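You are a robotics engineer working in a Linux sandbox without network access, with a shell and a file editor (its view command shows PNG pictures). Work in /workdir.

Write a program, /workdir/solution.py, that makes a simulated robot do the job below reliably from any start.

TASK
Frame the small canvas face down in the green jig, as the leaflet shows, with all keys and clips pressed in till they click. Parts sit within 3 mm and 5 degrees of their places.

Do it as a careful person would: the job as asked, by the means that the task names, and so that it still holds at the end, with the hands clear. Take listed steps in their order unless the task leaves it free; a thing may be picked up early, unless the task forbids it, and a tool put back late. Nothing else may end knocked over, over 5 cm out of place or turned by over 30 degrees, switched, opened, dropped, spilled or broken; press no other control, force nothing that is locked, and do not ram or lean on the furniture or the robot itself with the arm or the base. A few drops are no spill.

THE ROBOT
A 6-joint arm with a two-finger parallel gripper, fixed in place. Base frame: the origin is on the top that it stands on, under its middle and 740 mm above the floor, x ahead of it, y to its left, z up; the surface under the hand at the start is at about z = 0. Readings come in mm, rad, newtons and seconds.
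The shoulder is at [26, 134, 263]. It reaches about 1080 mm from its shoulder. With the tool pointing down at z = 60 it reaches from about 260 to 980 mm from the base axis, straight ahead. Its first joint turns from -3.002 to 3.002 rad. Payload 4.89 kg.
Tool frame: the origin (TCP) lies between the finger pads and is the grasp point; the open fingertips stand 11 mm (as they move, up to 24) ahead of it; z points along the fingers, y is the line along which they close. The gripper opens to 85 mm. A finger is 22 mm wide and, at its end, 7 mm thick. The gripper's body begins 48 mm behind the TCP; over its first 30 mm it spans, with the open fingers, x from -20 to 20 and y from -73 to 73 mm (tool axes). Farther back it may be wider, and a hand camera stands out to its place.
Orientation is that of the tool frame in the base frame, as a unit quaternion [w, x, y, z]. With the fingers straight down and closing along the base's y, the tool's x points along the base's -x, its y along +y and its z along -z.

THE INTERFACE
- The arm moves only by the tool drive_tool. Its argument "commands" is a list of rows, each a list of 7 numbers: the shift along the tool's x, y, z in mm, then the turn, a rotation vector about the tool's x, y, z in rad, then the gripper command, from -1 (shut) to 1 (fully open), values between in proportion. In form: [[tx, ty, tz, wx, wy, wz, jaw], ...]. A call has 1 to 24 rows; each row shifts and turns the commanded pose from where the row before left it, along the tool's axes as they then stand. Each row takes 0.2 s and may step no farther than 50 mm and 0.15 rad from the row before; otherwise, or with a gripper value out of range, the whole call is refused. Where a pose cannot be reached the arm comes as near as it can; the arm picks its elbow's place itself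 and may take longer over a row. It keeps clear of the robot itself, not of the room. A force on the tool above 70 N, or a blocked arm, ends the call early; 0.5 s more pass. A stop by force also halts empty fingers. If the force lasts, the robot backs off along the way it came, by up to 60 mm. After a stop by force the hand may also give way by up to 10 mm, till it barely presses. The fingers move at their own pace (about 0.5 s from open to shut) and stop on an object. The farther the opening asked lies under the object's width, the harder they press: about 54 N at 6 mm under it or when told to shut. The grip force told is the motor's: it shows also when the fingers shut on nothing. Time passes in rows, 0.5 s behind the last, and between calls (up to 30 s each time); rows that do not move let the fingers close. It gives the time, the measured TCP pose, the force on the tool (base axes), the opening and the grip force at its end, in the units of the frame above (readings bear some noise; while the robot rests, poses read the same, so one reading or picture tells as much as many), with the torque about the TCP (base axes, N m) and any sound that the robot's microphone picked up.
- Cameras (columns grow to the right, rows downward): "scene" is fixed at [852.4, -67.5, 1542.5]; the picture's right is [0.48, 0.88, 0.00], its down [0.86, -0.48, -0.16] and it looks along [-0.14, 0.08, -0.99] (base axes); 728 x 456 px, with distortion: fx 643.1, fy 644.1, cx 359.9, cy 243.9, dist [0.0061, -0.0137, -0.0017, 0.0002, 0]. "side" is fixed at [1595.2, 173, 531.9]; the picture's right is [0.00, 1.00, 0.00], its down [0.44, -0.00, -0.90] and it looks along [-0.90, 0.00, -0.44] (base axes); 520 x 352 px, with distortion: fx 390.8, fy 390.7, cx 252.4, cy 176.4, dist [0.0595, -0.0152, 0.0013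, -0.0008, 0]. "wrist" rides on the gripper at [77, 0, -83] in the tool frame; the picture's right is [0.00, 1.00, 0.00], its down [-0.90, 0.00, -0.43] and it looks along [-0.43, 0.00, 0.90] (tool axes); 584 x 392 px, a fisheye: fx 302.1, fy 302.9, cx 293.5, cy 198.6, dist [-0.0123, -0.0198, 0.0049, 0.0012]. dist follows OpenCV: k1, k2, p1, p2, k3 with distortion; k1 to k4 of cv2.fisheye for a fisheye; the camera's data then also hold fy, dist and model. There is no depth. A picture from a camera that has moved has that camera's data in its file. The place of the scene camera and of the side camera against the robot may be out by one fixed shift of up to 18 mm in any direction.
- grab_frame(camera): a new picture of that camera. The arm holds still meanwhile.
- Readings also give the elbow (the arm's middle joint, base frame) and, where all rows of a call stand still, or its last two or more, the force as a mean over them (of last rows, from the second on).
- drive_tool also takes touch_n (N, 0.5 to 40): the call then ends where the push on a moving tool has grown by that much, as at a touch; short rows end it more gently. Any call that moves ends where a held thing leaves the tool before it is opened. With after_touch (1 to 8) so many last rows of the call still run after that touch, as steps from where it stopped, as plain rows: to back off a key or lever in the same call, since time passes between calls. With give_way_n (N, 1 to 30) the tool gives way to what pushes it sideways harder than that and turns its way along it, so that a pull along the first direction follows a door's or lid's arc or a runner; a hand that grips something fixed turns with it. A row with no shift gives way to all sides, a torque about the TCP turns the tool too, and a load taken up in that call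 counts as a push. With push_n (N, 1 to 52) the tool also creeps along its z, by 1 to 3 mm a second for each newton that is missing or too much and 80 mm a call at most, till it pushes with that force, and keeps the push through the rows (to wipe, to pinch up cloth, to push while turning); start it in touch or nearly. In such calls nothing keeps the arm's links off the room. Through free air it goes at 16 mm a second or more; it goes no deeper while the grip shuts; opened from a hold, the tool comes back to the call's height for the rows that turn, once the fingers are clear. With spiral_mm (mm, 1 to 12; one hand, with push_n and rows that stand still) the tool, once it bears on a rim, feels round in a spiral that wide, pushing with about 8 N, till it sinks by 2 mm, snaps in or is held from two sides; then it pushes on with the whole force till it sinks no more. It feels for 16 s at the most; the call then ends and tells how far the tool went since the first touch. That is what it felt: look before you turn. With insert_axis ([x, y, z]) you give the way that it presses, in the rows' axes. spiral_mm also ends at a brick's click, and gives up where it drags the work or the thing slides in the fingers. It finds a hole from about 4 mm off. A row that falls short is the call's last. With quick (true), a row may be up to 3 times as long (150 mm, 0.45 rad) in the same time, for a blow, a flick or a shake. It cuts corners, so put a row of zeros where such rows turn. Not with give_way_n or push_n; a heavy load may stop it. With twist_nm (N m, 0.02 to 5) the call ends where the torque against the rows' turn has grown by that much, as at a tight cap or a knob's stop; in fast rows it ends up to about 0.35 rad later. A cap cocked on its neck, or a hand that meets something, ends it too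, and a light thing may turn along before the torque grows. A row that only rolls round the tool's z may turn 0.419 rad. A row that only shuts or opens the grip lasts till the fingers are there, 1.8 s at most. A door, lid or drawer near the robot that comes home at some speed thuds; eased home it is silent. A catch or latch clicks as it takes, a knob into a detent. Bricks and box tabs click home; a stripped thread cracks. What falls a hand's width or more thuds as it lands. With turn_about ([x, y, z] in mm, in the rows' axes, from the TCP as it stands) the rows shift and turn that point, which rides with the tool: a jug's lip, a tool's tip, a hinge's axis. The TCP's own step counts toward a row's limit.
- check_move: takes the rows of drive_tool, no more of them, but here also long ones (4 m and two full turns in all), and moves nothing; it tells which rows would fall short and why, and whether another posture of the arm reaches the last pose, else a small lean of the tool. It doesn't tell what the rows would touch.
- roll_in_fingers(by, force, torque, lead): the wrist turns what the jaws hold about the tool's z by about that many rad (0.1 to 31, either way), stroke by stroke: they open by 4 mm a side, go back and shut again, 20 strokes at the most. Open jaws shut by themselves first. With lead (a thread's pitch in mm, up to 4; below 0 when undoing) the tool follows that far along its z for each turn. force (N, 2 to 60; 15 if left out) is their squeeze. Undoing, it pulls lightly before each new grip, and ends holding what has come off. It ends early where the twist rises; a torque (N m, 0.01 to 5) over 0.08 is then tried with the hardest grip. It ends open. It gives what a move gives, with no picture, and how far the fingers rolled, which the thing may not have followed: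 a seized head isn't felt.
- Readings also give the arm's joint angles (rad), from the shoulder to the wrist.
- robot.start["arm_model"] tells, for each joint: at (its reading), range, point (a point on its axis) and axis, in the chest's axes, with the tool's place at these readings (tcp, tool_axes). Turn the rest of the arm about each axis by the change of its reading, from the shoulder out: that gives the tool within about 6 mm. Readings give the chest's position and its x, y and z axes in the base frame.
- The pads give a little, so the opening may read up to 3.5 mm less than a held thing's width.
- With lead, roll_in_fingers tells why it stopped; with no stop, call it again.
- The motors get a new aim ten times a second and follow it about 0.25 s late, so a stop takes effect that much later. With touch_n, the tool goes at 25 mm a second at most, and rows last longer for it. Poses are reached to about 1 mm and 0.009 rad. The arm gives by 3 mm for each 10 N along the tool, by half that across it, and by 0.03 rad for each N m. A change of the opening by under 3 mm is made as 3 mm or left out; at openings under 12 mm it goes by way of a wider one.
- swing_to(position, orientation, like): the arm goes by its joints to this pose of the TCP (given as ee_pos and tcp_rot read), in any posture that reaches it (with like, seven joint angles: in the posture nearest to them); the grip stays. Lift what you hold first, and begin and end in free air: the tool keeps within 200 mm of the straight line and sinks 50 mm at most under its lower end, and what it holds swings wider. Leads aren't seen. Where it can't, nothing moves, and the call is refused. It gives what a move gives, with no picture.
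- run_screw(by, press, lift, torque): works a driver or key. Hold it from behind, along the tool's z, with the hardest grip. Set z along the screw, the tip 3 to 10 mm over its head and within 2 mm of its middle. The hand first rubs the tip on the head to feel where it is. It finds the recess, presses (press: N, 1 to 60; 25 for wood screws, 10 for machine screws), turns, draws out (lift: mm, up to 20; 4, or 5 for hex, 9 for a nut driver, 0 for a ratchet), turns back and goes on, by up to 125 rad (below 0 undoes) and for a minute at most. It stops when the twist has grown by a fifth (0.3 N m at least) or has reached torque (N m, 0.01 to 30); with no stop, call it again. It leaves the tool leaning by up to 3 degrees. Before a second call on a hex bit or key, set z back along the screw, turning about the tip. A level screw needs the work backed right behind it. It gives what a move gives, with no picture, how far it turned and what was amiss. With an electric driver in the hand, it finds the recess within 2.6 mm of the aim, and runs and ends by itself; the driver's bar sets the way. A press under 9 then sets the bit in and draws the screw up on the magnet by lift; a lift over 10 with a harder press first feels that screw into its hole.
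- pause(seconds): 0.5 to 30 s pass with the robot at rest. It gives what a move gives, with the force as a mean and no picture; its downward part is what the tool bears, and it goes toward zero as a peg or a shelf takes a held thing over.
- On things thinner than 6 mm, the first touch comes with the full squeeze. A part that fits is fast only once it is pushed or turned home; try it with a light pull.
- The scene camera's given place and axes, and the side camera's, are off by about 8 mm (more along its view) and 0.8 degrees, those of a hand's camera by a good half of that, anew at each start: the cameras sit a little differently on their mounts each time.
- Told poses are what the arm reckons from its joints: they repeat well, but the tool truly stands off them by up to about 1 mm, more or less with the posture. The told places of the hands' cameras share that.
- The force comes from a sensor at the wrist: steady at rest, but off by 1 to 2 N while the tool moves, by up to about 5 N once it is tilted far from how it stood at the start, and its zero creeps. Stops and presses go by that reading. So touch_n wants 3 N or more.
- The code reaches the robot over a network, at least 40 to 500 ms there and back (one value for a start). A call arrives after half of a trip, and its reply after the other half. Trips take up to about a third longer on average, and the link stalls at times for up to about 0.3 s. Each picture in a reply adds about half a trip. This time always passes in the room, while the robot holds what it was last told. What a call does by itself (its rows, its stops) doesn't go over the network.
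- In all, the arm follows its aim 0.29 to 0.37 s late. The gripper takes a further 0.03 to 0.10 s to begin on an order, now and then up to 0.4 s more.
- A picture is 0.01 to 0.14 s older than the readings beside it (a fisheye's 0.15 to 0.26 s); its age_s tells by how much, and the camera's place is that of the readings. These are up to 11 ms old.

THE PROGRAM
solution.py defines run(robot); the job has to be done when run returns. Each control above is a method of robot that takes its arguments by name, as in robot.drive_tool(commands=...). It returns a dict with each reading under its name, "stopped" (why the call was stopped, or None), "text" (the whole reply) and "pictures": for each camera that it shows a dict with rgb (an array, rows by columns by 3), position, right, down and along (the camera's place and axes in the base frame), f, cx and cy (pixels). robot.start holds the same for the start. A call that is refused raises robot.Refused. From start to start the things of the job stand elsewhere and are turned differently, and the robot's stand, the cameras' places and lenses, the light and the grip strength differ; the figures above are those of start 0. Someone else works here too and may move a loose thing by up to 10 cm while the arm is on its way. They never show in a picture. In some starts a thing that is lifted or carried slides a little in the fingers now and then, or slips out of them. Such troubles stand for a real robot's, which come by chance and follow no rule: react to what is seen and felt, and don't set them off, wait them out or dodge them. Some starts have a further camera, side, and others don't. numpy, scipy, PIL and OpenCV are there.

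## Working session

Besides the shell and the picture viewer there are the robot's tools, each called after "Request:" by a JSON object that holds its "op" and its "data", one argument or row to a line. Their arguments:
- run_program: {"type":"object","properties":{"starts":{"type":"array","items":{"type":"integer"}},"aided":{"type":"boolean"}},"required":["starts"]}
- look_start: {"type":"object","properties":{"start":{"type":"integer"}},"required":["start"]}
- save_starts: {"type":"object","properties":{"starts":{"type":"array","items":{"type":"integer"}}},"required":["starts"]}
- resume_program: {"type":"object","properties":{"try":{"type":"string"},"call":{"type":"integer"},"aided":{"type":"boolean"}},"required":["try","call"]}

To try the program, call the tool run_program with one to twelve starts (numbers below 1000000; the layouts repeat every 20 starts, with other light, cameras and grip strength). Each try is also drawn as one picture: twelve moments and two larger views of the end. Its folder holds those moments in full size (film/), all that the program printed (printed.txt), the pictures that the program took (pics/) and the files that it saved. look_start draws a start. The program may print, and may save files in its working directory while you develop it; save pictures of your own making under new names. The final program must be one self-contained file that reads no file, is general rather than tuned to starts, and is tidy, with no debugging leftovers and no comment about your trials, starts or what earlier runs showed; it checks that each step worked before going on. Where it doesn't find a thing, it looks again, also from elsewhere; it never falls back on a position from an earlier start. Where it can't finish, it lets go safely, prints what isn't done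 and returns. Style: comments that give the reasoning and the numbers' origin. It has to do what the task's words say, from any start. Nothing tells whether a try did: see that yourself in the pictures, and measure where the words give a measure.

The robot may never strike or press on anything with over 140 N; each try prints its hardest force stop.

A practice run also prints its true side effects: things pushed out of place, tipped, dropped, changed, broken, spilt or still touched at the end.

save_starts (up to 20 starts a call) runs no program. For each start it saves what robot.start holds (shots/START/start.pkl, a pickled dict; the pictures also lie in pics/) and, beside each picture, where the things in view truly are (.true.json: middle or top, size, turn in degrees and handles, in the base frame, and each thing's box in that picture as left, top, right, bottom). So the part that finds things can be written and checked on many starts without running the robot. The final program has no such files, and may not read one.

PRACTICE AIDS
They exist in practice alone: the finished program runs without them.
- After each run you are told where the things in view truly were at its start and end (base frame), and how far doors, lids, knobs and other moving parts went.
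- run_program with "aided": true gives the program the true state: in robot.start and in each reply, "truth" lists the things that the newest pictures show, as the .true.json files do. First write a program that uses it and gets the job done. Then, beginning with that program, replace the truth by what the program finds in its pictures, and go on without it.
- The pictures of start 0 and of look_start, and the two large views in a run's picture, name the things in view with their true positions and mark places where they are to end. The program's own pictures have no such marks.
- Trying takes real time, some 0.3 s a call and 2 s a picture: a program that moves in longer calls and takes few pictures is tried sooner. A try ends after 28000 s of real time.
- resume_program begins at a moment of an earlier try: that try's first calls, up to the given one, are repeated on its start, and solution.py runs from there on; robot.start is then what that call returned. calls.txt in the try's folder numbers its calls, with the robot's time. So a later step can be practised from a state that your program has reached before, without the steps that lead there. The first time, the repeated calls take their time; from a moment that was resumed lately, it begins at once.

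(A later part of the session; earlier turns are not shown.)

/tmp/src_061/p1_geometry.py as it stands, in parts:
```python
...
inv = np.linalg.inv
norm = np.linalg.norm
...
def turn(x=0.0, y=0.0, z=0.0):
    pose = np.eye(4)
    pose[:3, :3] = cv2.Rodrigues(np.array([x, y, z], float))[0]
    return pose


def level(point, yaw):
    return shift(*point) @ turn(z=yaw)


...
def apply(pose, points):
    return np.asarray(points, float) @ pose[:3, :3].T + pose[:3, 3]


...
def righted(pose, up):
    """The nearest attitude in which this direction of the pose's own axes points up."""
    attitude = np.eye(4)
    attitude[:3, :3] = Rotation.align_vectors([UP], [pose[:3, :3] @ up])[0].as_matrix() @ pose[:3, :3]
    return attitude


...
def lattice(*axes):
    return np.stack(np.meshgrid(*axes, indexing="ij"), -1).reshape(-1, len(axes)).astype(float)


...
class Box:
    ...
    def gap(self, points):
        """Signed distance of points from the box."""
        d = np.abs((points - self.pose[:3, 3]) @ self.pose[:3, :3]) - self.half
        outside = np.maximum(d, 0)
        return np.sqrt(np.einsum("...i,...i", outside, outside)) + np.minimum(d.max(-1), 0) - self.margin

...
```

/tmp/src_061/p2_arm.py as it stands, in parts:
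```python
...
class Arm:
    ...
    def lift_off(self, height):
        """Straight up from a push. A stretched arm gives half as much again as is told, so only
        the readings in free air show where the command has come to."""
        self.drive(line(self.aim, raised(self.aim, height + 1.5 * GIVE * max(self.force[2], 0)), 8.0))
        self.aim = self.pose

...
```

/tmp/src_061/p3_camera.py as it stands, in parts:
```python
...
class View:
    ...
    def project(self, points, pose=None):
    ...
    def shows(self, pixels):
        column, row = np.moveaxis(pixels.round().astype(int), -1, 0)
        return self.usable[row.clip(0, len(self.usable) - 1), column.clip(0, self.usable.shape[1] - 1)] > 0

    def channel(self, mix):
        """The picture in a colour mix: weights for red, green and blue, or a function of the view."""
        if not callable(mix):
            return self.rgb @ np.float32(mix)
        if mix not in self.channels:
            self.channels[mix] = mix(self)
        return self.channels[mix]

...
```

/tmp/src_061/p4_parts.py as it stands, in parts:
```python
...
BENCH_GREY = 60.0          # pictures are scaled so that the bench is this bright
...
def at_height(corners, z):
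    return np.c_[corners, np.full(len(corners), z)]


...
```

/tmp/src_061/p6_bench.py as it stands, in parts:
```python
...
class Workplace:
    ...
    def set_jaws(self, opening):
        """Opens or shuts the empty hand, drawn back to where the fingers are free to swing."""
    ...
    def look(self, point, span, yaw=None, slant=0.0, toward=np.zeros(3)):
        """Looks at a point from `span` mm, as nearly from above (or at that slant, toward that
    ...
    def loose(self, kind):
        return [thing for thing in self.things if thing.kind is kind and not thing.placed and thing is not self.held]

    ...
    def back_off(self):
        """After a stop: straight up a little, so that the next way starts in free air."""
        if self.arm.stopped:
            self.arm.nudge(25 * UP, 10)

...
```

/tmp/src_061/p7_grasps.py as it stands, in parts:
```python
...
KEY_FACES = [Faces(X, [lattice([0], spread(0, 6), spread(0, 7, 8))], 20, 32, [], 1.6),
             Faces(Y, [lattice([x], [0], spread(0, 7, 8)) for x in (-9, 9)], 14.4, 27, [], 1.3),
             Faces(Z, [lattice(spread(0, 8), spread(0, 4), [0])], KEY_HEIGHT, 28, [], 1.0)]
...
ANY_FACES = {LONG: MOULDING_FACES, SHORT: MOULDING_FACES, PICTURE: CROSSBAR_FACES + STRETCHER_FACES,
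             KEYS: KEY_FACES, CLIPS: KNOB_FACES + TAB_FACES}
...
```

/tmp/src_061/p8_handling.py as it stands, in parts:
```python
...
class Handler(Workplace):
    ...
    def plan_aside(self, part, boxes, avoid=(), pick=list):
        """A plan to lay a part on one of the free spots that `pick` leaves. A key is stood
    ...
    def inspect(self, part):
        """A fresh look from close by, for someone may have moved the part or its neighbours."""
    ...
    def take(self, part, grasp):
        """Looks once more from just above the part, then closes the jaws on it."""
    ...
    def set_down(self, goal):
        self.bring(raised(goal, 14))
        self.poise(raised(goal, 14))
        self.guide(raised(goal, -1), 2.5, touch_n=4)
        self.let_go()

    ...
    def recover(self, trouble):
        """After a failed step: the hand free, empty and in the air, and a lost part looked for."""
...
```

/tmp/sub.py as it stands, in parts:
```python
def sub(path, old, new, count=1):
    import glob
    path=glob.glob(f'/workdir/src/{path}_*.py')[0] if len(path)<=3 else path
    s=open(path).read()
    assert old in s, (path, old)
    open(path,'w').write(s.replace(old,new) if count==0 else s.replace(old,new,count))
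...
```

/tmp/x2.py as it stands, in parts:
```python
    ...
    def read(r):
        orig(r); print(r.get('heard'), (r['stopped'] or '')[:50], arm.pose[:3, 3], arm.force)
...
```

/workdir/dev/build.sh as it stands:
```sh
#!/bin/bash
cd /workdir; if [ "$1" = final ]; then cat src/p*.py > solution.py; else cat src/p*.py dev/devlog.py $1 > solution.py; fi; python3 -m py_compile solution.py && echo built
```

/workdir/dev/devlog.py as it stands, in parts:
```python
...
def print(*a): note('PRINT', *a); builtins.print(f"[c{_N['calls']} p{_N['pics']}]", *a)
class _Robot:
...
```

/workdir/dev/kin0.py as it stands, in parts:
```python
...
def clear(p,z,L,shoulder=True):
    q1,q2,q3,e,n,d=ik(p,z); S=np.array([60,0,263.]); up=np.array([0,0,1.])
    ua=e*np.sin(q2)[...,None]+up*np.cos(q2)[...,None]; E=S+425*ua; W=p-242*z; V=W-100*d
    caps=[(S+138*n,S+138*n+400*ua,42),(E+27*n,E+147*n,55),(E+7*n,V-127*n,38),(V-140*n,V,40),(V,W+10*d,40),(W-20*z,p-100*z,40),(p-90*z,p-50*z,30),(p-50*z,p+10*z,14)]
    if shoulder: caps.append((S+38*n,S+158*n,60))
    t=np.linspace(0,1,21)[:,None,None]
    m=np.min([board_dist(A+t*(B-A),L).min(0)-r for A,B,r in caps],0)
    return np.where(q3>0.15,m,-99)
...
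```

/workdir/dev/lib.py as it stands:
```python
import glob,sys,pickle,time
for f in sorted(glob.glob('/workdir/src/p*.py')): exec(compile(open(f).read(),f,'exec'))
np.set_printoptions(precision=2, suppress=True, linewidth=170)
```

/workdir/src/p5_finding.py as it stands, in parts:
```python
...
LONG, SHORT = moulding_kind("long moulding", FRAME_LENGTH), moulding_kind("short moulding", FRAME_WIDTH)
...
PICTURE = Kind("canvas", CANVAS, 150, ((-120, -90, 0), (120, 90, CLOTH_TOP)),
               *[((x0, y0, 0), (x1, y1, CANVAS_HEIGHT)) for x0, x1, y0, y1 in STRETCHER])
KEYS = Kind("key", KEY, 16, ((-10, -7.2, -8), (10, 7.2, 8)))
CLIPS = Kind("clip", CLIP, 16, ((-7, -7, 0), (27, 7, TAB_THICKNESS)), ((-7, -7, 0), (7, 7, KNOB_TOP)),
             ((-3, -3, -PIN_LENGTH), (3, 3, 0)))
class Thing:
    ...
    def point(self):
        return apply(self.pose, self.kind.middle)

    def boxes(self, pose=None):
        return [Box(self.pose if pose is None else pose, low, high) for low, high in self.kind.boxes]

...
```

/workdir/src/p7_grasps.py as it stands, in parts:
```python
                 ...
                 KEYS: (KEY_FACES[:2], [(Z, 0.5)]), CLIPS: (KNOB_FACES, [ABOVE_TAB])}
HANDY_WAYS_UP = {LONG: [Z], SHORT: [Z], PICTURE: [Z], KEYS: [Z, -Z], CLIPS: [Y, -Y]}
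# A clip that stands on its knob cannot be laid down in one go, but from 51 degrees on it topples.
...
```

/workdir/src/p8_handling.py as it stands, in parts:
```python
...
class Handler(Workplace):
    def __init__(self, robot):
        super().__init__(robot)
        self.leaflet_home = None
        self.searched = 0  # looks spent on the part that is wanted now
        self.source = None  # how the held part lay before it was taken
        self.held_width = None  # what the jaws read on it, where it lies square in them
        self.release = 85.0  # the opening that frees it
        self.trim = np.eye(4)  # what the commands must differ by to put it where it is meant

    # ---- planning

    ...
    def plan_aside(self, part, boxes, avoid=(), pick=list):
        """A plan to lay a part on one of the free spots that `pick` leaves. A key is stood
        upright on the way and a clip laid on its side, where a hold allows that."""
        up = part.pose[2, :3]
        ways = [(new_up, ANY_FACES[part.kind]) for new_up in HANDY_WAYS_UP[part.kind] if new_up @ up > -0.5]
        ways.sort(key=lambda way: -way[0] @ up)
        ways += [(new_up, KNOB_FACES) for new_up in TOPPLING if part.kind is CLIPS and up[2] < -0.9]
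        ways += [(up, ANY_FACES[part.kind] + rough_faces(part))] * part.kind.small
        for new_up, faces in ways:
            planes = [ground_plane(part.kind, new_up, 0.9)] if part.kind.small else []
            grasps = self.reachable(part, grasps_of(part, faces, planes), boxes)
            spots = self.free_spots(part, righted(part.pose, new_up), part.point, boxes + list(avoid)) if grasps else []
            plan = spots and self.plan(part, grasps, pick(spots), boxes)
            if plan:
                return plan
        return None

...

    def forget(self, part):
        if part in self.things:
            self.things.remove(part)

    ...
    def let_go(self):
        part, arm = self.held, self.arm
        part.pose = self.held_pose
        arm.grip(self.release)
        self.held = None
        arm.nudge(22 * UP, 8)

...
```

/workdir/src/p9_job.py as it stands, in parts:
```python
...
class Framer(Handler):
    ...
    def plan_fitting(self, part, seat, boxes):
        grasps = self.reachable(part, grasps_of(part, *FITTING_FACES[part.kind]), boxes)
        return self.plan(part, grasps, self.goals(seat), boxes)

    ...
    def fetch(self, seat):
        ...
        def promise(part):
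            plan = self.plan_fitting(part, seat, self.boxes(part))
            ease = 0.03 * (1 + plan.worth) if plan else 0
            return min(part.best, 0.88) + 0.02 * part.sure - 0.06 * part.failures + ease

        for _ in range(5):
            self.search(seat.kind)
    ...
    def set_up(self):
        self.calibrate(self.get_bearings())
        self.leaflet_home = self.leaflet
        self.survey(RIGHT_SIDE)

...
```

Request:
{"op": "resume_program", "data": {
  "try": "061_start136",
  "call": 579,
  "aided": true
}}

```text
start 136: the program ran to its end; ended at 824 s after 9 calls; force stops 0; side effects: none; picture: runs/066_start136/film.png
truly, at the start (base frame, mm): long frame moulding middle [372.0, 155.0, 12.0], turned -4.0 degrees; short frame moulding middle [353.0, 11.0, 12.0], turned -176.0 degrees; long frame moulding middle [334.0, 80.0, 12.0], turned 0.0 degrees; short frame moulding middle [369.0, -111.0, 12.0], turned 4.0 degrees; small canvas middle [426.0, 773.0, 9.0], turned 96.0 degrees; dovetail key middle [129.0, 453.0, 8.0], turned -39.0 degrees; canvas clip middle [127.0, 622.0, 7.0], turned 47.0 degrees; dovetail key middle [280.0, 619.0, 8.0], turned -26.0 degrees; canvas clip middle [376.0, 586.0, 9.0], turned 70.0 degrees; dovetail key middle [128.0, 935.0, 8.0], turned 0.0 degrees; canvas clip middle [36.0, 673.0, 7.0], turned -63.0 degrees; dovetail key middle [107.0, 891.0, 8.0], turned 6.0 degrees; canvas clip middle [257.0, 737.0, 7.0], turned 13.0 degrees
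truly, at the end (base frame, mm): long frame moulding middle [450.0, 400.0, 24.0], turned 90.0 degrees; short frame moulding middle [346.0, 266.0, 24.0], turned 0.0 degrees; long frame moulding middle [241.0, 401.0, 24.0], turned -90.0 degrees; short frame moulding middle [345.0, 535.0, 24.0], turned 180.0 degrees; small canvas middle [426.0, 773.0, 9.0], turned 96.0 degrees; dovetail key middle [454.0, 262.0, 28.0], turned -1.0 degrees; canvas clip middle [127.0, 622.0, 7.0], turned 47.0 degrees; dovetail key middle [237.0, 538.0, 28.0], turned 0.0 degrees; canvas clip middle [376.0, 586.0, 9.0], turned 70.0 degrees; dovetail key middle [238.0, 263.0, 28.0], turned 90.0 degrees; canvas clip middle [65.0, 699.0, 7.0], turned -65.0 degrees; dovetail key middle [453.0, 538.0, 28.0], turned 90.0 degrees; canvas clip middle [257.0, 737.0, 7.0], turned 13.0 degrees; leaflet middle [-32.0, 425.0, 133.0], turned 90.0 degrees
[c0 p0] [[ -0.87   0.49  -0.1  235.2 ]
 [  0.5    0.85  -0.18 259.3 ]
 [ -0.    -0.21  -0.98  88.2 ]
 [  0.     0.     0.     1.  ]] [[0.61 0.11 2.52 2.43 1.66 1.14]]
[c0 p0] ['stopped', 'text', 'taken', 'truth', 'pictures'] [{'name': 'long frame moulding', 'centre': [450.0, 400.0, 24.0], 'size': [310.0, 41.0, 24.0], 'yaw': 90.0, 'tilt': 0, 'foot_top_z': [12.0, 36.0]}, {'name': 'short frame moulding', 'centre': [346.0, 266.0, 24.0], 'size': [250.0, 41.0, 24.0], 'yaw': 0.0, 'tilt': 0, 'foot_top_z': [12.0, 36.0]}, {'name': 'long frame moulding', 'centre': [241.0, 401.0, 24.0], 'size': [310.0, 41.0, 24.0], 'yaw': -90.0, 'tilt': 0, 'foot_top_z': [12.0, 36.0]}, {'name': 'short frame moulding', 'centre': [345.0, 535.0, 24.0], 'size': [250.0, 41.0, 24.0], 'yaw': 180.0, 'tilt': 0, 'foot_top_z': [12.0, 36.0]}, {'name': 'dovetail key', 'centre': [454.0, 262.0, 28.0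], 'size': [24.0, 24.0, 16.0], 'yaw': -1.0, 'tilt': 0, 'foot_top_z': [20.0, 36.0]}, {'name': 'dovetail key', 'centre': [237.0, 538.0, 28.0], 'size': [24.0, 24.0, 16.0], 'yaw': 0.0, 'tilt': 0, 'foot_top_z': [20.0, 36.0]}, {'name': 'dovetail key', 'centre': [237.0, 263.0, 29.0], 'size': [24.0, 24.0, 16.0], 'yaw': 90.0, 'tilt': 0, 'foot_top_z': [21.0, 37.0]}, {'name': 'dovetail key', 'centre': [453.0, 538.0, 28.0], 'size': [24.0, 24.0, 16.0], 'yaw': 90.0, 'tilt': 0, 'foot_top_z': [20.0, 36.0]}]
[c0 p0] ['stopped', 'text', 'every row is in reach', 'truth', 'pictures']
[c1 p0] None stopped in row 12: the force on the tool changed b [235.2 259.   60.9] [-0.8  0.1  1.4]
[c2 p0] None  [235.4 259.   60.6] [-1.48 -0.89  5.55]
[c3 p0] snap  [235.4 258.9  60.1] [-2.5  -2.28 11.84]
[c4 p0] None  [235.5 259.   71.8] [-0.6 -0.4 -0.7]
[c5 p0] None  [235.5 259.   71.8] [-0.71 -0.44 -0.78]
[c6 p0] None  [235.3 259.1 131.8] [-0.3 -0.7 -1.1]
```

```bash
cd /workdir; cp -r src /tmp/src_pre067; cat src/p1*| sed -n 1,122p; sed -n '/^def find_knob/,$p' src/p5*; cat /tmp/sub.py
```

```text
"""Frames the small canvas face down in the green jig.

The order is the leaflet's: long mouldings, short mouldings, four dovetail keys, the canvas,
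four clips. Keys and clips are pressed till they click.

Everything is found with the hand camera, which is first calibrated on the jig's blocks. Each
part is looked at again just before it is taken, and checked by sight, feel or sound once it is
in. Holds and ways are planned against boxes round all that stands on the bench; where the
leaflet keeps the arm from a part it is slid aside, and slid back at the end. A step that fails
raises Failed, the hand is made free, and the step begins anew with a fresh look.

Units are mm, rad and newtons; poses are in the robot's base frame unless a comment says otherwise.
"""

import math
from collections import namedtuple
from functools import lru_cache

import cv2
import numpy as np
from scipy.ndimage import map_coordinates
from scipy.spatial.transform import Rotation

rad = math.radians
inv = np.linalg.inv
norm = np.linalg.norm
X, Y, Z = np.eye(3)
UP = Z


class Failed(Exception):
    """A step did not work; the part is looked for anew and the step is tried again."""


TROUBLES = (Failed, ValueError, cv2.error)  # a picture with nothing in it can upset a fit


# ----------------------------------------------------------------------------------------
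# Poses: 4 x 4 matrices, in mm and rad
# ----------------------------------------------------------------------------------------

def shift(x=0.0, y=0.0, z=0.0):
    pose = np.eye(4)
    pose[:3, 3] = x, y, z
    return pose


def turn(x=0.0, y=0.0, z=0.0):
    pose = np.eye(4)
    pose[:3, :3] = cv2.Rodrigues(np.array([x, y, z], float))[0]
    return pose


def level(point, yaw):
    return shift(*point) @ turn(z=yaw)


def moved(pose, point):
    """The same attitude at another point."""
    return shift(*(point - pose[:3, 3])) @ pose


def raised(pose, height):
    return shift(z=height) @ pose


def apply(pose, points):
    return np.asarray(points, float) @ pose[:3, :3].T + pose[:3, 3]


def yaw_of(pose):
    return math.atan2(pose[1, 0], pose[0, 0])


def turn_between(a, b):
    """Rotation vector, in base axes, that takes attitude a to attitude b."""
    return Rotation.from_matrix(b[:3, :3] @ a[:3, :3].T).as_rotvec()


def righted(pose, up):
    """The nearest attitude in which this direction of the pose's own axes points up."""
    attitude = np.eye(4)
    attitude[:3, :3] = Rotation.align_vectors([UP], [pose[:3, :3] @ up])[0].as_matrix() @ pose[:3, :3]
    return attitude


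def distance(a, b):
    return norm(a[:3, 3] - b[:3, 3])


def lattice(*axes):
    return np.stack(np.meshgrid(*axes, indexing="ij"), -1).reshape(-1, len(axes)).astype(float)


def line(a, b, step=45.0, angle=0.13):
    """Poses after a, up to b; the defaults keep under the drive's 50 mm and 0.15 rad a row."""
    twist = turn_between(a, b)
    count = max(1, math.ceil(distance(a, b) / step), math.ceil(norm(twist) / angle))
    return np.array([moved(turn(*t * twist) @ a, a[:3, 3] + t * (b[:3, 3] - a[:3, 3]))
                     for t in np.arange(1, count + 1) / count])


class Box:
    """Something the hand must keep clear of."""

    def __init__(self, pose, low, high, margin=0.0):
        self.pose = pose @ shift(*np.add(low, high) / 2)
        self.half = np.subtract(high, low) / 2
        self.margin = margin
        self.extent = np.abs(self.pose[:3, :3]) @ self.half + margin  # along the base axes

    def gap(self, points):
        """Signed distance of points from the box."""
        d = np.abs((points - self.pose[:3, 3]) @ self.pose[:3, :3]) - self.half
        outside = np.maximum(d, 0)
        return np.sqrt(np.einsum("...i,...i", outside, outside)) + np.minimum(d.max(-1), 0) - self.margin

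    def points(self, spacing):
        axes = [np.linspace(-h, h, 1 + math.ceil(2 * h / spacing)) for h in self.half]
        return apply(self.pose, lattice(*axes))


def find_knob(view, point):
    """Where the pin of an upright clip is, within 22 mm of a point at the height of its tab.
    It goes by the knob's round edge, whatever its colour."""
    image = cv2.GaussianBlur(view.rgb, (0, 0), 0.7)
    pins = point + lattice(np.arange(-22, 22.1, 0.8), np.arange(-22, 22.1, 0.8), [0])
    inner, outer = (cv2.remap(image, view.project(pins[:, None] + ring).astype(np.float32), None, cv2.INTER_LINEAR)
                    for ring in (circle(0, 0, KNOB_WIDTH / 2 + out, KNOB_TOP, 24) for out in (-1.2, 0.2)))
    return pins[np.log(norm(inner - outer, axis=-1) + 1).mean(1).argmax()]


def find_tab(view, hole):
    """The pose of a clip standing in a hole, or None. Polished brass can be as pale as the wood,
    so this goes by the tab's three edges, not its colour. The hole's place may be 2 mm off,
    which alone would turn the tab by 5 degrees, so place and turn are sought together."""
    image = cv2.GaussianBlur(view.rgb, (0, 0), 0.7)
    points = at_height([(x, y) for y in (-7, 7) for x in range(-5, 27)] + [(27, y) for y in np.linspace(-6, 6, 16)],
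                       TAB_THICKNESS)
    across = 0.6 * np.repeat([Y, X], [64, 16], 0)

    def contrasts(poses):
        sides = np.stack([points - across, points + across])[:, None] @ poses[:, :3, :3].transpose(0, 2, 1)
        one, other = (cv2.remap(image, pixels, None, cv2.INTER_LINEAR)
                      for pixels in view.project(sides + poses[:, None, :3, 3]).astype(np.float32))
        return norm(one - other, axis=-1)

    pose = shift(*hole + UP)
    for pivot, angles, offsets in ((0, np.arange(0, 360, 2), np.linspace(-2, 2, 6)),
                                   (11, np.linspace(-4, 4, 33), np.linspace(-1, 1, 11))):
        turns = np.array([pose @ shift(pivot) @ turn(z=rad(angle)) @ shift(-pivot) for angle in angles])
        poses = (turns[:, None] @ np.array([shift(*offset) for offset in lattice(offsets, offsets)])).reshape(-1, 4, 4)
        pose = poses[np.sqrt(contrasts(poses)).mean(1).argmax()]
    # Even in glaring light most of a tab's edge differs by over 9 grey levels, bare wood by under 7.
    return pose if np.percentile(contrasts(pose[None]), 20) > 8 else None


def sub(path, old, new, count=1):
    import glob
    path=glob.glob(f'/workdir/src/{path}_*.py')[0] if len(path)<=3 else path
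    s=open(path).read()
    assert old in s, (path, old)
    open(path,'w').write(s.replace(old,new) if count==0 else s.replace(old,new,count))
def between(path, a, b, new):
    import glob
    path=glob.glob(f'/workdir/src/{path}_*.py')[0] if len(path)<=3 else path
    s=open(path).read(); i=s.index(a); j=s.index(b,i+1) if b else len(s)
    open(path,'w').write(s[:i]+new+s[j:])
```

```bash
cd /workdir; cat > /tmp/e1.py <<'E'
exec(open('/tmp/sub.py').read())
sub('p1','from scipy.spatial.transform import Rotation\n','from scipy.spatial.transform import Rotation\nfrom scipy.special import ndtr\n')
sub('p5','def find_knob(view, point):','''def foot_evidence(view, pose):
    """A key only clicks with its foot down: the end whose last 1.3 mm are 0.45 mm narrower all
    round. Seen aslant, that ledge is a thin line on the side, as bright as the end face.
    Returns grey levels that speak for the foot being at the pose's -z end (or, below 0, at +z)."""
    eye = apply(inv(pose), view.pose[:3, 3])
    end, along = np.sign(eye[2]), np.linspace(-1, 1, 30)
    if abs(eye[1]) > abs(eye[0]):
        facing, edge = 1, np.c_[8 * along, np.sign(eye[1]) * (3.6 + 2.88 * np.abs(along))]
    else:
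        facing, edge = 0, np.c_[np.full(30, 10 * np.sign(eye[0])), 5 * along]
    sight = np.abs(eye - [*edge.mean(0), 8 * end])
    depths = np.arange(-3.5, 5.01, 0.1)  # down the side from that end; below 0 they fall on its face
    pixels = view.project(apply(pose, [at_height(edge, end * (8 - depth)) for depth in depths]))
    if not 0.45 < sight[facing] / sight[2] < 1.7 or norm(sight) > 160 or not view.shows(pixels).all():
        return 0.0
    grey = map_coordinates(view.channel((0.3, 0.4, 0.3)), [pixels[..., 1], pixels[..., 0]], order=3).mean(1)
    width, fits = 0.45 * sight[2] / sight[facing], []
    for start, blur in lattice(np.arange(-2, 1.51, 0.1), np.arange(0.2, 0.91, 0.1)):
        face, inner, outer = (ndtr((start + depth - depths) / blur) for depth in (0, 1.3, 1.3 + width))
        terms = np.c_[face, outer - inner, (depths - start).clip(0), np.ones(len(depths))]
        weights, miss = np.linalg.lstsq(terms, grey, rcond=None)[:2]
        fits.append((miss.sum(), *weights[:2]))
    _, contrast, ledge = min(fits)
    _FOOT.append((round(ledge / contrast, 2), round(contrast), round(math.degrees(math.atan2(sight[facing], sight[2]))), round(norm(sight)), facing, int(end)))
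    return end * abs(contrast) * np.clip(1 - 2 * ledge / contrast, -1, 1)


_FOOT = []


def find_knob(view, point):''')
sub('p7','HANDY_WAYS_UP = {LONG: [Z], SHORT: [Z], PICTURE: [Z], KEYS: [Z, -Z], CLIPS: [Y, -Y]}','HANDY_WAYS_UP = {LONG: [Z], SHORT: [Z], PICTURE: [Z], KEYS: [Z], CLIPS: [Y, -Y]}')
sub('p8','''        """A plan to lay a part on one of the free spots that `pick` leaves. A key is stood
        upright on the way and a clip laid on its side, where a hold allows that."""''','''        """A plan to lay a part on one of the free spots that `pick` leaves. A key is stood
        upright on the way and a clip laid on its side, where a hold allows that. A hold gives
        a quarter turn at most, so a key that stands on its head is laid on its side first."""''')
sub('p8','''        ways += [(up, ANY_FACES''','''        ways += [(new_up, KEY_FACES) for new_up in (Y, -Y, X, -X) if part.kind is KEYS and up[2] <= -0.5]
        ways += [(up, ANY_FACES''')
sub('p8','''        self.trim = np.eye(4)  # what the commands must differ by to put it where it is meant
''','''        self.trim = np.eye(4)  # what the commands must differ by to put it where it is meant
        self.tumbled = False  # keys are laid out foot down, but one has fallen or lain otherwise
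''')
sub('p8','''    def forget(self, part):''','''    def find_foot(self, key):
        """Turns a key's pose over if its foot is at the other end. False if the looks cannot tell."""
        self.tumbled |= key.pose[2, 2] < 0.98
        if not self.tumbled:
            return True
        x, y, z = key.pose[:3, :3].T
        evidence = 0.0
        self.set_jaws(85)
        for side in (y, -y, x, -x) if abs(z[2]) > 0.7 else (z, -z):
            try:
                evidence += foot_evidence(self.look(key.point, 115, slant=0.7, toward=side), key.pose)
            except Failed:
                self.back_off()
            if abs(evidence) > 2 * BENCH_GREY:
                break
        if evidence < 0:
            key.pose = key.pose @ turn(y=math.pi)
        return abs(evidence) > 0.4 * BENCH_GREY

    def forget(self, part):''')
sub('p8','''        part.pose = self.held_pose
        arm.lift_off(15)
''','''        part.pose = self.held_pose
        self.tumbled |= part.kind is KEYS
        arm.lift_off(15)
''')
sub('p9','''            plan = self.plan_fitting(part, seat, self.boxes(part))
            if plan:
                self.take(part, plan.grasp)
                return plan.goal
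''','''            known = part.kind is not KEYS or self.find_foot(part)
            plan = known and self.plan_fitting(part, seat, self.boxes(part))
            if plan:
                self.take(part, plan.grasp)
                return plan.goal
''')
E
python3 /tmp/e1.py
cat > /tmp/x4.py <<'E'

def run(robot):
    f = Framer(_Robot(robot)); f.set_up(); f.tumbled = True
    def truth(key):
        t = min((t for t in f.truth if 'key' in t['name']), key=lambda t: norm(t['centre'] - key.point)); return t['tilt'], t['centre'][2]
    def check(key):
        f.inspect(key); _FOOT.clear(); r = f.find_foot(key); print('FOOT', r, 'z_up', round(key.pose[2, 2], 1), 'truth', truth(key), _FOOT)
    keys = [k for k in f.loose(KEYS) if k.best > 0.9]
    key = max(keys, key=lambda k: min(b.gap(k.point[None])[0] for b in f.boxes(k)))
    for wrong in (True, True, False, False, None):
        for _ in range(3):
            try:
                if key not in f.things: key = min(f.loose(KEYS), key=lambda k: norm(k.point - key.point))
                check(key)
                if wrong is None: break
                if wrong: key.pose = key.pose @ turn(y=math.pi)
                plan = f.plan_aside(key, f.boxes(key))
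                f.take(key, plan.grasp); f.set_down(plan.goal)
                break
            except Failed as e:
                print(e); f.recover(str(e))
E
dev/build.sh /tmp/x4.py; python3 -c "
exec(open('dev/lib.py').read()); print(righted(turn(y=math.pi),Z), righted(level((1,2,3),.4)@turn(y=math.pi),Z))"
```

```text
built
[[ 1.  0.  0.  0.]
 [ 0.  1.  0.  0.]
 [-0.  0.  1.  0.]
 [ 0.  0.  0.  1.]] [[ 0.92 -0.39  0.    0.  ]
 [ 0.39  0.92  0.    0.  ]
 [-0.    0.    1.    0.  ]
 [ 0.    0.    0.    1.  ]]
```

Request:
{"op": "run_program", "data": {
  "starts": [84,79,3,6,9,12],
  "aided": true
}}

```text
start 84: the program ran to its end; ended at 391 s after 237 calls; force stops 0; side effects: none; picture: runs/067_start84/film.png
truly, at the start (base frame, mm): long frame moulding middle [397.0, 0.0, 12.0], turned 134.0 degrees; short frame moulding middle [295.0, -144.0, 12.0], turned 133.0 degrees; long frame moulding middle [348.0, -76.0, 12.0], turned -41.0 degrees; short frame moulding middle [278.0, -290.0, 12.0], turned -32.0 degrees; small canvas middle [917.0, 339.0, 9.0], turned -145.0 degrees; dovetail key middle [653.0, 364.0, 8.0], turned -10.0 degrees; canvas clip middle [501.0, 469.0, 7.0], turned 49.0 degrees; dovetail key middle [842.0, 476.0, 8.0], turned -50.0 degrees; canvas clip middle [707.0, 644.0, 7.0], turned -109.0 degrees; dovetail key middle [888.0, 545.0, 8.0], turned 97.0 degrees; canvas clip middle [811.0, 193.0, 7.0], turned 69.0 degrees; dovetail key middle [505.0, 575.0, 8.0], turned 30.0 degrees; canvas clip middle [765.0, 409.0, 7.0], turned -133.0 degrees; leaflet middle [297.0, 297.0, 133.0], turned 41.0 degrees; clip holder middle [728.0, 488.0, 8.0], turned 45.0 degrees
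truly, at the end (base frame, mm): long frame moulding middle [397.0, 0.0, 12.0], turned 134.0 degrees; short frame moulding middle [295.0, -144.0, 12.0], turned 133.0 degrees; long frame moulding middle [348.0, -76.0, 12.0], turned -41.0 degrees; short frame moulding middle [278.0, -290.0, 12.0], turned -32.0 degrees; small canvas middle [917.0, 339.0, 9.0], turned -145.0 degrees; dovetail key middle [653.0, 364.0, 8.0], turned -10.0 degrees; canvas clip middle [501.0, 469.0, 7.0], turned 49.0 degrees; dovetail key middle [842.0, 476.0, 8.0], turned -50.0 degrees; canvas clip middle [707.0, 644.0, 7.0], turned -109.0 degrees; dovetail key middle [888.0, 545.0, 8.0], turned 97.0 degrees; canvas clip middle [811.0, 193.0, 7.0], turned 69.0 degrees; dovetail key middle [569.0, 506.0, 8.0], turned -60.0 degrees; canvas clip middle [765.0, 409.0, 7.0], turned -133.0 degrees; clip holder middle [728.0, 488.0, 8.0], turned 45.0 degrees; leaflet middle [297.0, 297.0, 133.0], turned 41.0 degrees
[c83 p19] FOOT True z_up 1.0 truth (0, 8.0) [(np.float64(-0.07), 50, 40, 109, 1, 1), (np.float64(-0.11), 36, 41, 109, 1, 1), (np.float64(-0.22), 49, 40, 110, 1, 1)]
[c120 p23] FOOT True z_up 1.0 truth (0, 8.0) [(np.float64(-0.11), 72, 40, 108, 1, 1), (np.float64(-0.0), 114, 41, 109, 1, 1)]
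[c157 p27] FOOT True z_up 1.0 truth (0, 8.0) [(np.float64(0.04), 67, 41, 108, 1, 1), (np.float64(-0.01), 107, 41, 109, 1, 1)]
[c199 p31] FOOT True z_up 1.0 truth (0, 8.0) [(np.float64(-0.1), 70, 40, 108, 1, 1), (np.float64(-0.08), 108, 41, 108, 1, 1)]
[c237 p35] FOOT True z_up 1.0 truth (0, 8.0) [(np.float64(-0.0), 70, 40, 108, 1, 1), (np.float64(-0.08), 107, 41, 109, 1, 1)]

start 79: the program ran to its end; ended at 429 s after 276 calls; force stops 0; side effects: none; picture: runs/067_start79/film.png
truly, at the start (base frame, mm): long frame moulding middle [439.0, -44.0, 12.0], turned 138.0 degrees; short frame moulding middle [263.0, -116.0, 12.0], turned 135.0 degrees; long frame moulding middle [339.0, -94.0, 12.0], turned -47.0 degrees; short frame moulding middle [237.0, -251.0, 12.0], turned -31.0 degrees; small canvas middle [934.0, 397.0, 9.0], turned 59.0 degrees; dovetail key middle [517.0, 382.0, 8.0], turned -85.0 degrees; canvas clip middle [514.0, 565.0, 7.0], turned 9.0 degrees; dovetail key middle [677.0, 317.0, 8.0], turned -49.0 degrees; canvas clip middle [713.0, 379.0, 7.0], turned -111.0 degrees; dovetail key middle [588.0, 640.0, 8.0], turned 0.0 degrees; canvas clip middle [652.0, 638.0, 7.0], turned -43.0 degrees; dovetail key middle [832.0, 256.0, 8.0], turned -43.0 degrees; canvas clip middle [795.0, 225.0, 7.0], turned 11.0 degrees; leaflet middle [301.0, 406.0, 133.0], turned 45.0 degrees; clip holder middle [693.0, 523.0, 8.0], turned 45.0 degrees
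truly, at the end (base frame, mm): long frame moulding middle [439.0, -44.0, 12.0], turned 138.0 degrees; short frame moulding middle [263.0, -116.0, 12.0], turned 135.0 degrees; long frame moulding middle [339.0, -94.0, 12.0], turned -47.0 degrees; short frame moulding middle [237.0, -251.0, 12.0], turned -31.0 degrees; small canvas middle [934.0, 397.0, 9.0], turned 59.0 degrees; dovetail key middle [517.0, 382.0, 8.0], turned -85.0 degrees; canvas clip middle [514.0, 565.0, 7.0], turned 9.0 degrees; dovetail key middle [677.0, 317.0, 8.0], turned -49.0 degrees; canvas clip middle [713.0, 379.0, 7.0], turned -111.0 degrees; dovetail key middle [591.0, 597.0, 7.0], turned -69.0 degrees; canvas clip middle [652.0, 638.0, 7.0], turned -43.0 degrees; dovetail key middle [832.0, 256.0, 8.0], turned -43.0 degrees; canvas clip middle [795.0, 225.0, 7.0], turned 11.0 degrees; clip holder middle [693.0, 523.0, 8.0], turned 45.0 degrees; leaflet middle [301.0, 406.0, 133.0], turned 45.0 degrees
[c86 p21] FOOT True z_up 1.0 truth (0, 8.0) [(np.float64(0.01), 43, 38, 104, 1, 1), (np.float64(-0.05), 69, 37, 105, 1, 1), (np.float64(0.0), 62, 36, 102, 0, 1)]
[c119 p25] FOOT True z_up 0.0 truth (90, 7.0) [(np.float64(0.86), -88, 55, 105, 1, -1), (np.float64(0.07), -45, 55, 105, 1, 1)]
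[c155 p29] FOOT True z_up 0.0 truth (90, 7.0) [(np.float64(0.97), -84, 55, 106, 1, -1), (np.float64(0.05), -43, 55, 105, 1, 1)]
[c174 p30] stopped in row 8: the held thing left the tool; the commanded pose is now the measured one
[c193 p34] FOOT True z_up -0.0 truth (90, 7.0) [(np.float64(0.06), -83, 54, 106, 1, -1), (np.float64(0.85), -64, 54, 105, 1, 1)]
[c235 p38] FOOT True z_up -0.0 truth (90, 7.0) [(np.float64(-0.02), -75, 54, 105, 1, -1), (np.float64(0.64), -53, 54, 105, 1, 1)]
[c276 p42] FOOT True z_up -0.0 truth (90, 7.0) [(np.float64(-0.01), -77, 54, 106, 1, -1), (np.float64(1.0), -61, 54, 105, 1, 1)]

start 3: the program crashed; ended at 118 s after 72 calls; force stops 0; side effects: none; picture: runs/067_start3/film.png
truly, at the start (base frame, mm): long frame moulding middle [409.0, -15.0, 12.0], turned 137.0 degrees; short frame moulding middle [318.0, -176.0, 12.0], turned 132.0 degrees; long frame moulding middle [323.0, -67.0, 12.0], turned -49.0 degrees; short frame moulding middle [231.0, -244.0, 12.0], turned -58.0 degrees; small canvas middle [865.0, 347.0, 9.0], turned 44.0 degrees; dovetail key middle [492.0, 309.0, 8.0], turned 71.0 degrees; canvas clip middle [455.0, 497.0, 7.0], turned 23.0 degrees; dovetail key middle [551.0, 406.0, 8.0], turned -131.0 degrees; canvas clip middle [796.0, 489.0, 7.0], turned -42.0 degrees; dovetail key middle [684.0, 315.0, 8.0], turned 42.0 degrees; canvas clip middle [612.0, 654.0, 7.0], turned 99.0 degrees; dovetail key middle [837.0, 634.0, 8.0], turned -113.0 degrees; canvas clip middle [927.0, 541.0, 7.0], turned -34.0 degrees; leaflet middle [297.0, 334.0, 133.0], turned 48.0 degrees; proof sheet middle [0.0, 707.0, 160.0], its own corners [[179.0, 738.0, 160.0], [31.0, 886.0, 160.0], [-179.0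, 676.0, 160.0], [-31.0, 528.0, 160.0]], 100% lying open
truly, at the end (base frame, mm): long frame moulding middle [409.0, -15.0, 12.0], turned 137.0 degrees; short frame moulding middle [318.0, -176.0, 12.0], turned 132.0 degrees; long frame moulding middle [323.0, -67.0, 12.0], turned -49.0 degrees; short frame moulding middle [231.0, -244.0, 12.0], turned -58.0 degrees; small canvas middle [865.0, 347.0, 9.0], turned 44.0 degrees; dovetail key middle [492.0, 309.0, 8.0], turned 71.0 degrees; canvas clip middle [455.0, 497.0, 7.0], turned 23.0 degrees; dovetail key middle [551.0, 406.0, 8.0], turned -131.0 degrees; canvas clip middle [796.0, 489.0, 7.0], turned -42.0 degrees; dovetail key middle [684.0, 315.0, 8.0], turned 42.0 degrees; canvas clip middle [612.0, 654.0, 7.0], turned 99.0 degrees; dovetail key middle [837.0, 634.0, 8.0], turned -113.0 degrees; canvas clip middle [927.0, 541.0, 7.0], turned -34.0 degrees; clip holder middle [693.0, 523.0, 8.0], turned 45.0 degrees
[c72 p18] FOOT False z_up 1.0 truth (0, 8.0) []
Traceback (most recent call last):
  File "solution.py", line 2600, in run
    f.take(key, plan.grasp); f.set_down(plan.goal)
                ^^^^^^^^^^
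AttributeError: 'NoneType' object has no attribute 'grasp'

start 6: the program ran to its end; ended at 367 s after 239 calls; force stops 0; side effects: none; picture: runs/067_start6/film.png
truly, at the start (base frame, mm): long frame moulding middle [292.0, 162.0, 12.0], turned -178.0 degrees; short frame moulding middle [379.0, 12.0, 12.0], turned -179.0 degrees; long frame moulding middle [339.0, 84.0, 12.0], turned -4.0 degrees; short frame moulding middle [389.0, -88.0, 12.0], turned 17.0 degrees; small canvas middle [430.0, 815.0, 9.0], turned -66.0 degrees; dovetail key middle [512.0, 633.0, 8.0], turned -28.0 degrees; canvas clip middle [434.0, 635.0, 7.0], turned -68.0 degrees; dovetail key middle [331.0, 621.0, 8.0], turned 121.0 degrees; canvas clip middle [237.0, 875.0, 7.0], turned -157.0 degrees; dovetail key middle [20.0, 736.0, 8.0], turned 114.0 degrees; canvas clip middle [141.0, 499.0, 7.0], turned 57.0 degrees; dovetail key middle [241.0, 665.0, 8.0], turned -160.0 degrees; canvas clip middle [267.0, 721.0, 7.0], turned -75.0 degrees
truly, at the end (base frame, mm): long frame moulding middle [292.0, 162.0, 12.0], turned -178.0 degrees; short frame moulding middle [379.0, 12.0, 12.0], turned -179.0 degrees; long frame moulding middle [339.0, 84.0, 12.0], turned -4.0 degrees; short frame moulding middle [389.0, -88.0, 12.0], turned 17.0 degrees; small canvas middle [430.0, 815.0, 9.0], turned -66.0 degrees; dovetail key middle [512.0, 633.0, 8.0], turned -28.0 degrees; canvas clip middle [434.0, 635.0, 7.0], turned -68.0 degrees; dovetail key middle [331.0, 621.0, 8.0], turned 121.0 degrees; canvas clip middle [237.0, 875.0, 7.0], turned -157.0 degrees; dovetail key middle [25.0, 741.0, 8.0], turned 115.0 degrees; canvas clip middle [141.0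, 499.0, 7.0], turned 57.0 degrees; dovetail key middle [241.0, 665.0, 8.0], turned -160.0 degrees; canvas clip middle [267.0, 721.0, 7.0], turned -75.0 degrees; clip holder middle [170.0, 760.0, 8.0], turned 90.0 degrees; leaflet middle [-24.0, 400.0, 133.0], turned 90.0 degrees
[c76 p18] FOOT True z_up 1.0 truth (0, 8.0) [(np.float64(-0.05), 40, 40, 112, 1, 1), (np.float64(-0.17), 73, 39, 113, 1, 1), (np.float64(0.0), 55, 38, 111, 0, 1)]
[c112 p22] FOOT True z_up 1.0 truth (0, 8.0) [(np.float64(-0.05), 42, 40, 113, 1, 1), (np.float64(-0.01), 87, 39, 113, 1, 1)]
[c154 p26] FOOT True z_up 1.0 truth (0, 8.0) [(np.float64(0.03), 41, 40, 113, 1, 1), (np.float64(-0.11), 84, 39, 115, 1, 1)]
[c193 p30] FOOT True z_up 1.0 truth (0, 8.0) [(np.float64(-0.06), 37, 40, 112, 1, 1), (np.float64(0.01), 89, 39, 115, 1, 1)]
[c239 p35] FOOT True z_up 1.0 truth (0, 8.0) [(np.float64(0.12), 43, 40, 112, 1, 1), (np.float64(-0.12), 84, 40, 114, 1, 1), (np.float64(-0.0), 56, 39, 110, 0, 1)]

start 9: the program ran to its end; ended at 379 s after 264 calls; force stops 0; side effects: none; picture: runs/067_start9/film.png
truly, at the start (base frame, mm): long frame moulding middle [323.0, 272.0, 12.0], turned -10.0 degrees; short frame moulding middle [352.0, 109.0, 12.0], turned 180.0 degrees; long frame moulding middle [377.0, 184.0, 12.0], turned 2.0 degrees; short frame moulding middle [393.0, 43.0, 12.0], turned 4.0 degrees; small canvas middle [465.0, 872.0, 9.0], turned -89.0 degrees; dovetail key middle [291.0, 965.0, 8.0], turned 119.0 degrees; canvas clip middle [176.0, 461.0, 7.0], turned 30.0 degrees; dovetail key middle [234.0, 748.0, 8.0], turned 12.0 degrees; canvas clip middle [-17.0, 777.0, 7.0], turned 113.0 degrees; dovetail key middle [290.0, 804.0, 8.0], turned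 73.0 degrees; canvas clip middle [71.0, 694.0, 7.0], turned 67.0 degrees; dovetail key middle [277.0, 900.0, 8.0], turned -75.0 degrees; canvas clip middle [98.0, 755.0, 7.0], turned -10.0 degrees; leaflet middle [8.0, 430.0, 133.0], turned 97.0 degrees
truly, at the end (base frame, mm): long frame moulding middle [323.0, 272.0, 12.0], turned -10.0 degrees; short frame moulding middle [352.0, 109.0, 12.0], turned 180.0 degrees; long frame moulding middle [377.0, 184.0, 12.0], turned 2.0 degrees; short frame moulding middle [393.0, 43.0, 12.0], turned 4.0 degrees; small canvas middle [465.0, 872.0, 9.0], turned -89.0 degrees; dovetail key middle [291.0, 965.0, 8.0], turned 119.0 degrees; canvas clip middle [176.0, 461.0, 7.0], turned 30.0 degrees; dovetail key middle [234.0, 748.0, 8.0], turned 12.0 degrees; canvas clip middle [-17.0, 777.0, 7.0], turned 113.0 degrees; dovetail key middle [145.0, 520.0, 10.0], turned -100.0 degrees; canvas clip middle [71.0, 694.0, 7.0], turned 67.0 degrees; dovetail key middle [277.0, 900.0, 8.0], turned -75.0 degrees; canvas clip middle [98.0, 755.0, 7.0], turned -10.0 degrees; leaflet middle [8.0, 430.0, 133.0], turned 97.0 degrees; clip holder middle [170.0, 860.0, 8.0], turned 90.0 degrees
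[c74 p18] FOOT True z_up 1.0 truth (0, 8.0) [(np.float64(-0.09), 81, 39, 149, 1, 1), (np.float64(-0.18), 87, 37, 147, 0, 1)]
[c89 p19] stopped in row 1: the held thing left the tool; the commanded pose is now the measured one
[c108 p23] FOOT True z_up -0.0 truth (90, 22.0) [(np.float64(0.11), -80, 51, 105, 0, -1), (np.float64(1.44), -60, 51, 105, 0, 1)]
[c149 p27] FOOT True z_up -0.0 truth (90, 10.0) [(np.float64(0.0), -63, 51, 105, 0, -1), (np.float64(1.05), -107, 58, 107, 0, 1)]
[c182 p31] FOOT True z_up -0.0 truth (90, 10.0) [(np.float64(0.05), -65, 51, 106, 0, -1), (np.float64(0.43), -90, 58, 106, 0, 1)]
[c224 p35] FOOT True z_up -0.0 truth (90, 10.0) [(np.float64(-0.03), -59, 51, 105, 0, -1), (np.float64(1.15), -100, 58, 106, 0, 1)]
[c264 p39] FOOT True z_up -0.0 truth (90, 10.0) [(np.float64(0.01), -64, 51, 106, 0, -1), (np.float64(0.53), -91, 58, 106, 0, 1)]

start 12: the program ran to its end; ended at 322 s after 237 calls; force stops 0; side effects: none; picture: runs/067_start12/film.png
truly, at the start (base frame, mm): long frame moulding middle [350.0, 160.0, 12.0], turned 179.0 degrees; short frame moulding middle [391.0, 12.0, 12.0], turned -179.0 degrees; long frame moulding middle [321.0, 94.0, 12.0], turned 2.0 degrees; short frame moulding middle [418.0, -68.0, 12.0], turned -1.0 degrees; small canvas middle [426.0, 749.0, 9.0], turned 90.0 degrees; dovetail key middle [275.0, 779.0, 8.0], turned -113.0 degrees; canvas clip middle [127.0, 443.0, 7.0], turned 154.0 degrees; dovetail key middle [267.0, 670.0, 8.0], turned -61.0 degrees; canvas clip middle [58.0, 892.0, 7.0], turned 76.0 degrees; dovetail key middle [93.0, 716.0, 8.0], turned 96.0 degrees; canvas clip middle [267.0, 586.0, 9.0], turned 70.0 degrees; dovetail key middle [121.0, 561.0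, 8.0], turned -150.0 degrees; canvas clip middle [27.0, 685.0, 7.0], turned 128.0 degrees; leaflet middle [-14.0, 410.0, 133.0], turned 91.0 degrees; clip holder middle [170.0, 760.0, 8.0], turned 90.0 degrees
truly, at the end (base frame, mm): long frame moulding middle [350.0, 160.0, 12.0], turned 179.0 degrees; short frame moulding middle [391.0, 12.0, 12.0], turned -179.0 degrees; long frame moulding middle [321.0, 94.0, 12.0], turned 2.0 degrees; short frame moulding middle [418.0, -68.0, 12.0], turned -1.0 degrees; small canvas middle [426.0, 749.0, 9.0], turned 90.0 degrees; dovetail key middle [275.0, 779.0, 8.0], turned -113.0 degrees; canvas clip middle [127.0, 443.0, 7.0], turned 154.0 degrees; dovetail key middle [145.0, 500.0, 8.0], turned -61.0 degrees; canvas clip middle [58.0, 892.0, 7.0], turned 76.0 degrees; dovetail key middle [93.0, 716.0, 8.0], turned 96.0 degrees; canvas clip middle [267.0, 586.0, 9.0], turned 70.0 degrees; dovetail key middle [121.0, 561.0, 8.0], turned -150.0 degrees; canvas clip middle [27.0, 685.0, 7.0], turned 128.0 degrees; leaflet middle [-14.0, 410.0, 133.0], turned 91.0 degrees; clip holder middle [170.0, 760.0, 8.0], turned 90.0 degrees
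[c81 p20] FOOT True z_up 1.0 truth (0, 8.0) [(np.float64(-0.07), 54, 39, 110, 1, 1), (np.float64(-0.07), 95, 40, 110, 1, 1)]
[c119 p24] FOOT True z_up 0.0 truth (90, 7.0) [(np.float64(0.33), -91, 53, 110, 1, -1), (np.float64(-0.04), -68, 52, 111, 1, 1)]
[c152 p28] FOOT True z_up 0.0 truth (90, 7.0) [(np.float64(1.13), -105, 53, 111, 1, -1), (np.float64(-0.06), -71, 53, 110, 1, 1)]
[c195 p32] FOOT True z_up 1.0 truth (0, 8.0) [(np.float64(-0.16), 54, 39, 109, 1, 1), (np.float64(-0.04), 105, 40, 110, 1, 1)]
[c237 p36] FOOT True z_up 1.0 truth (0, 8.0) [(np.float64(-0.16), 52, 39, 110, 1, 1), (np.float64(-0.02), 110, 40, 110, 1, 1)]
```

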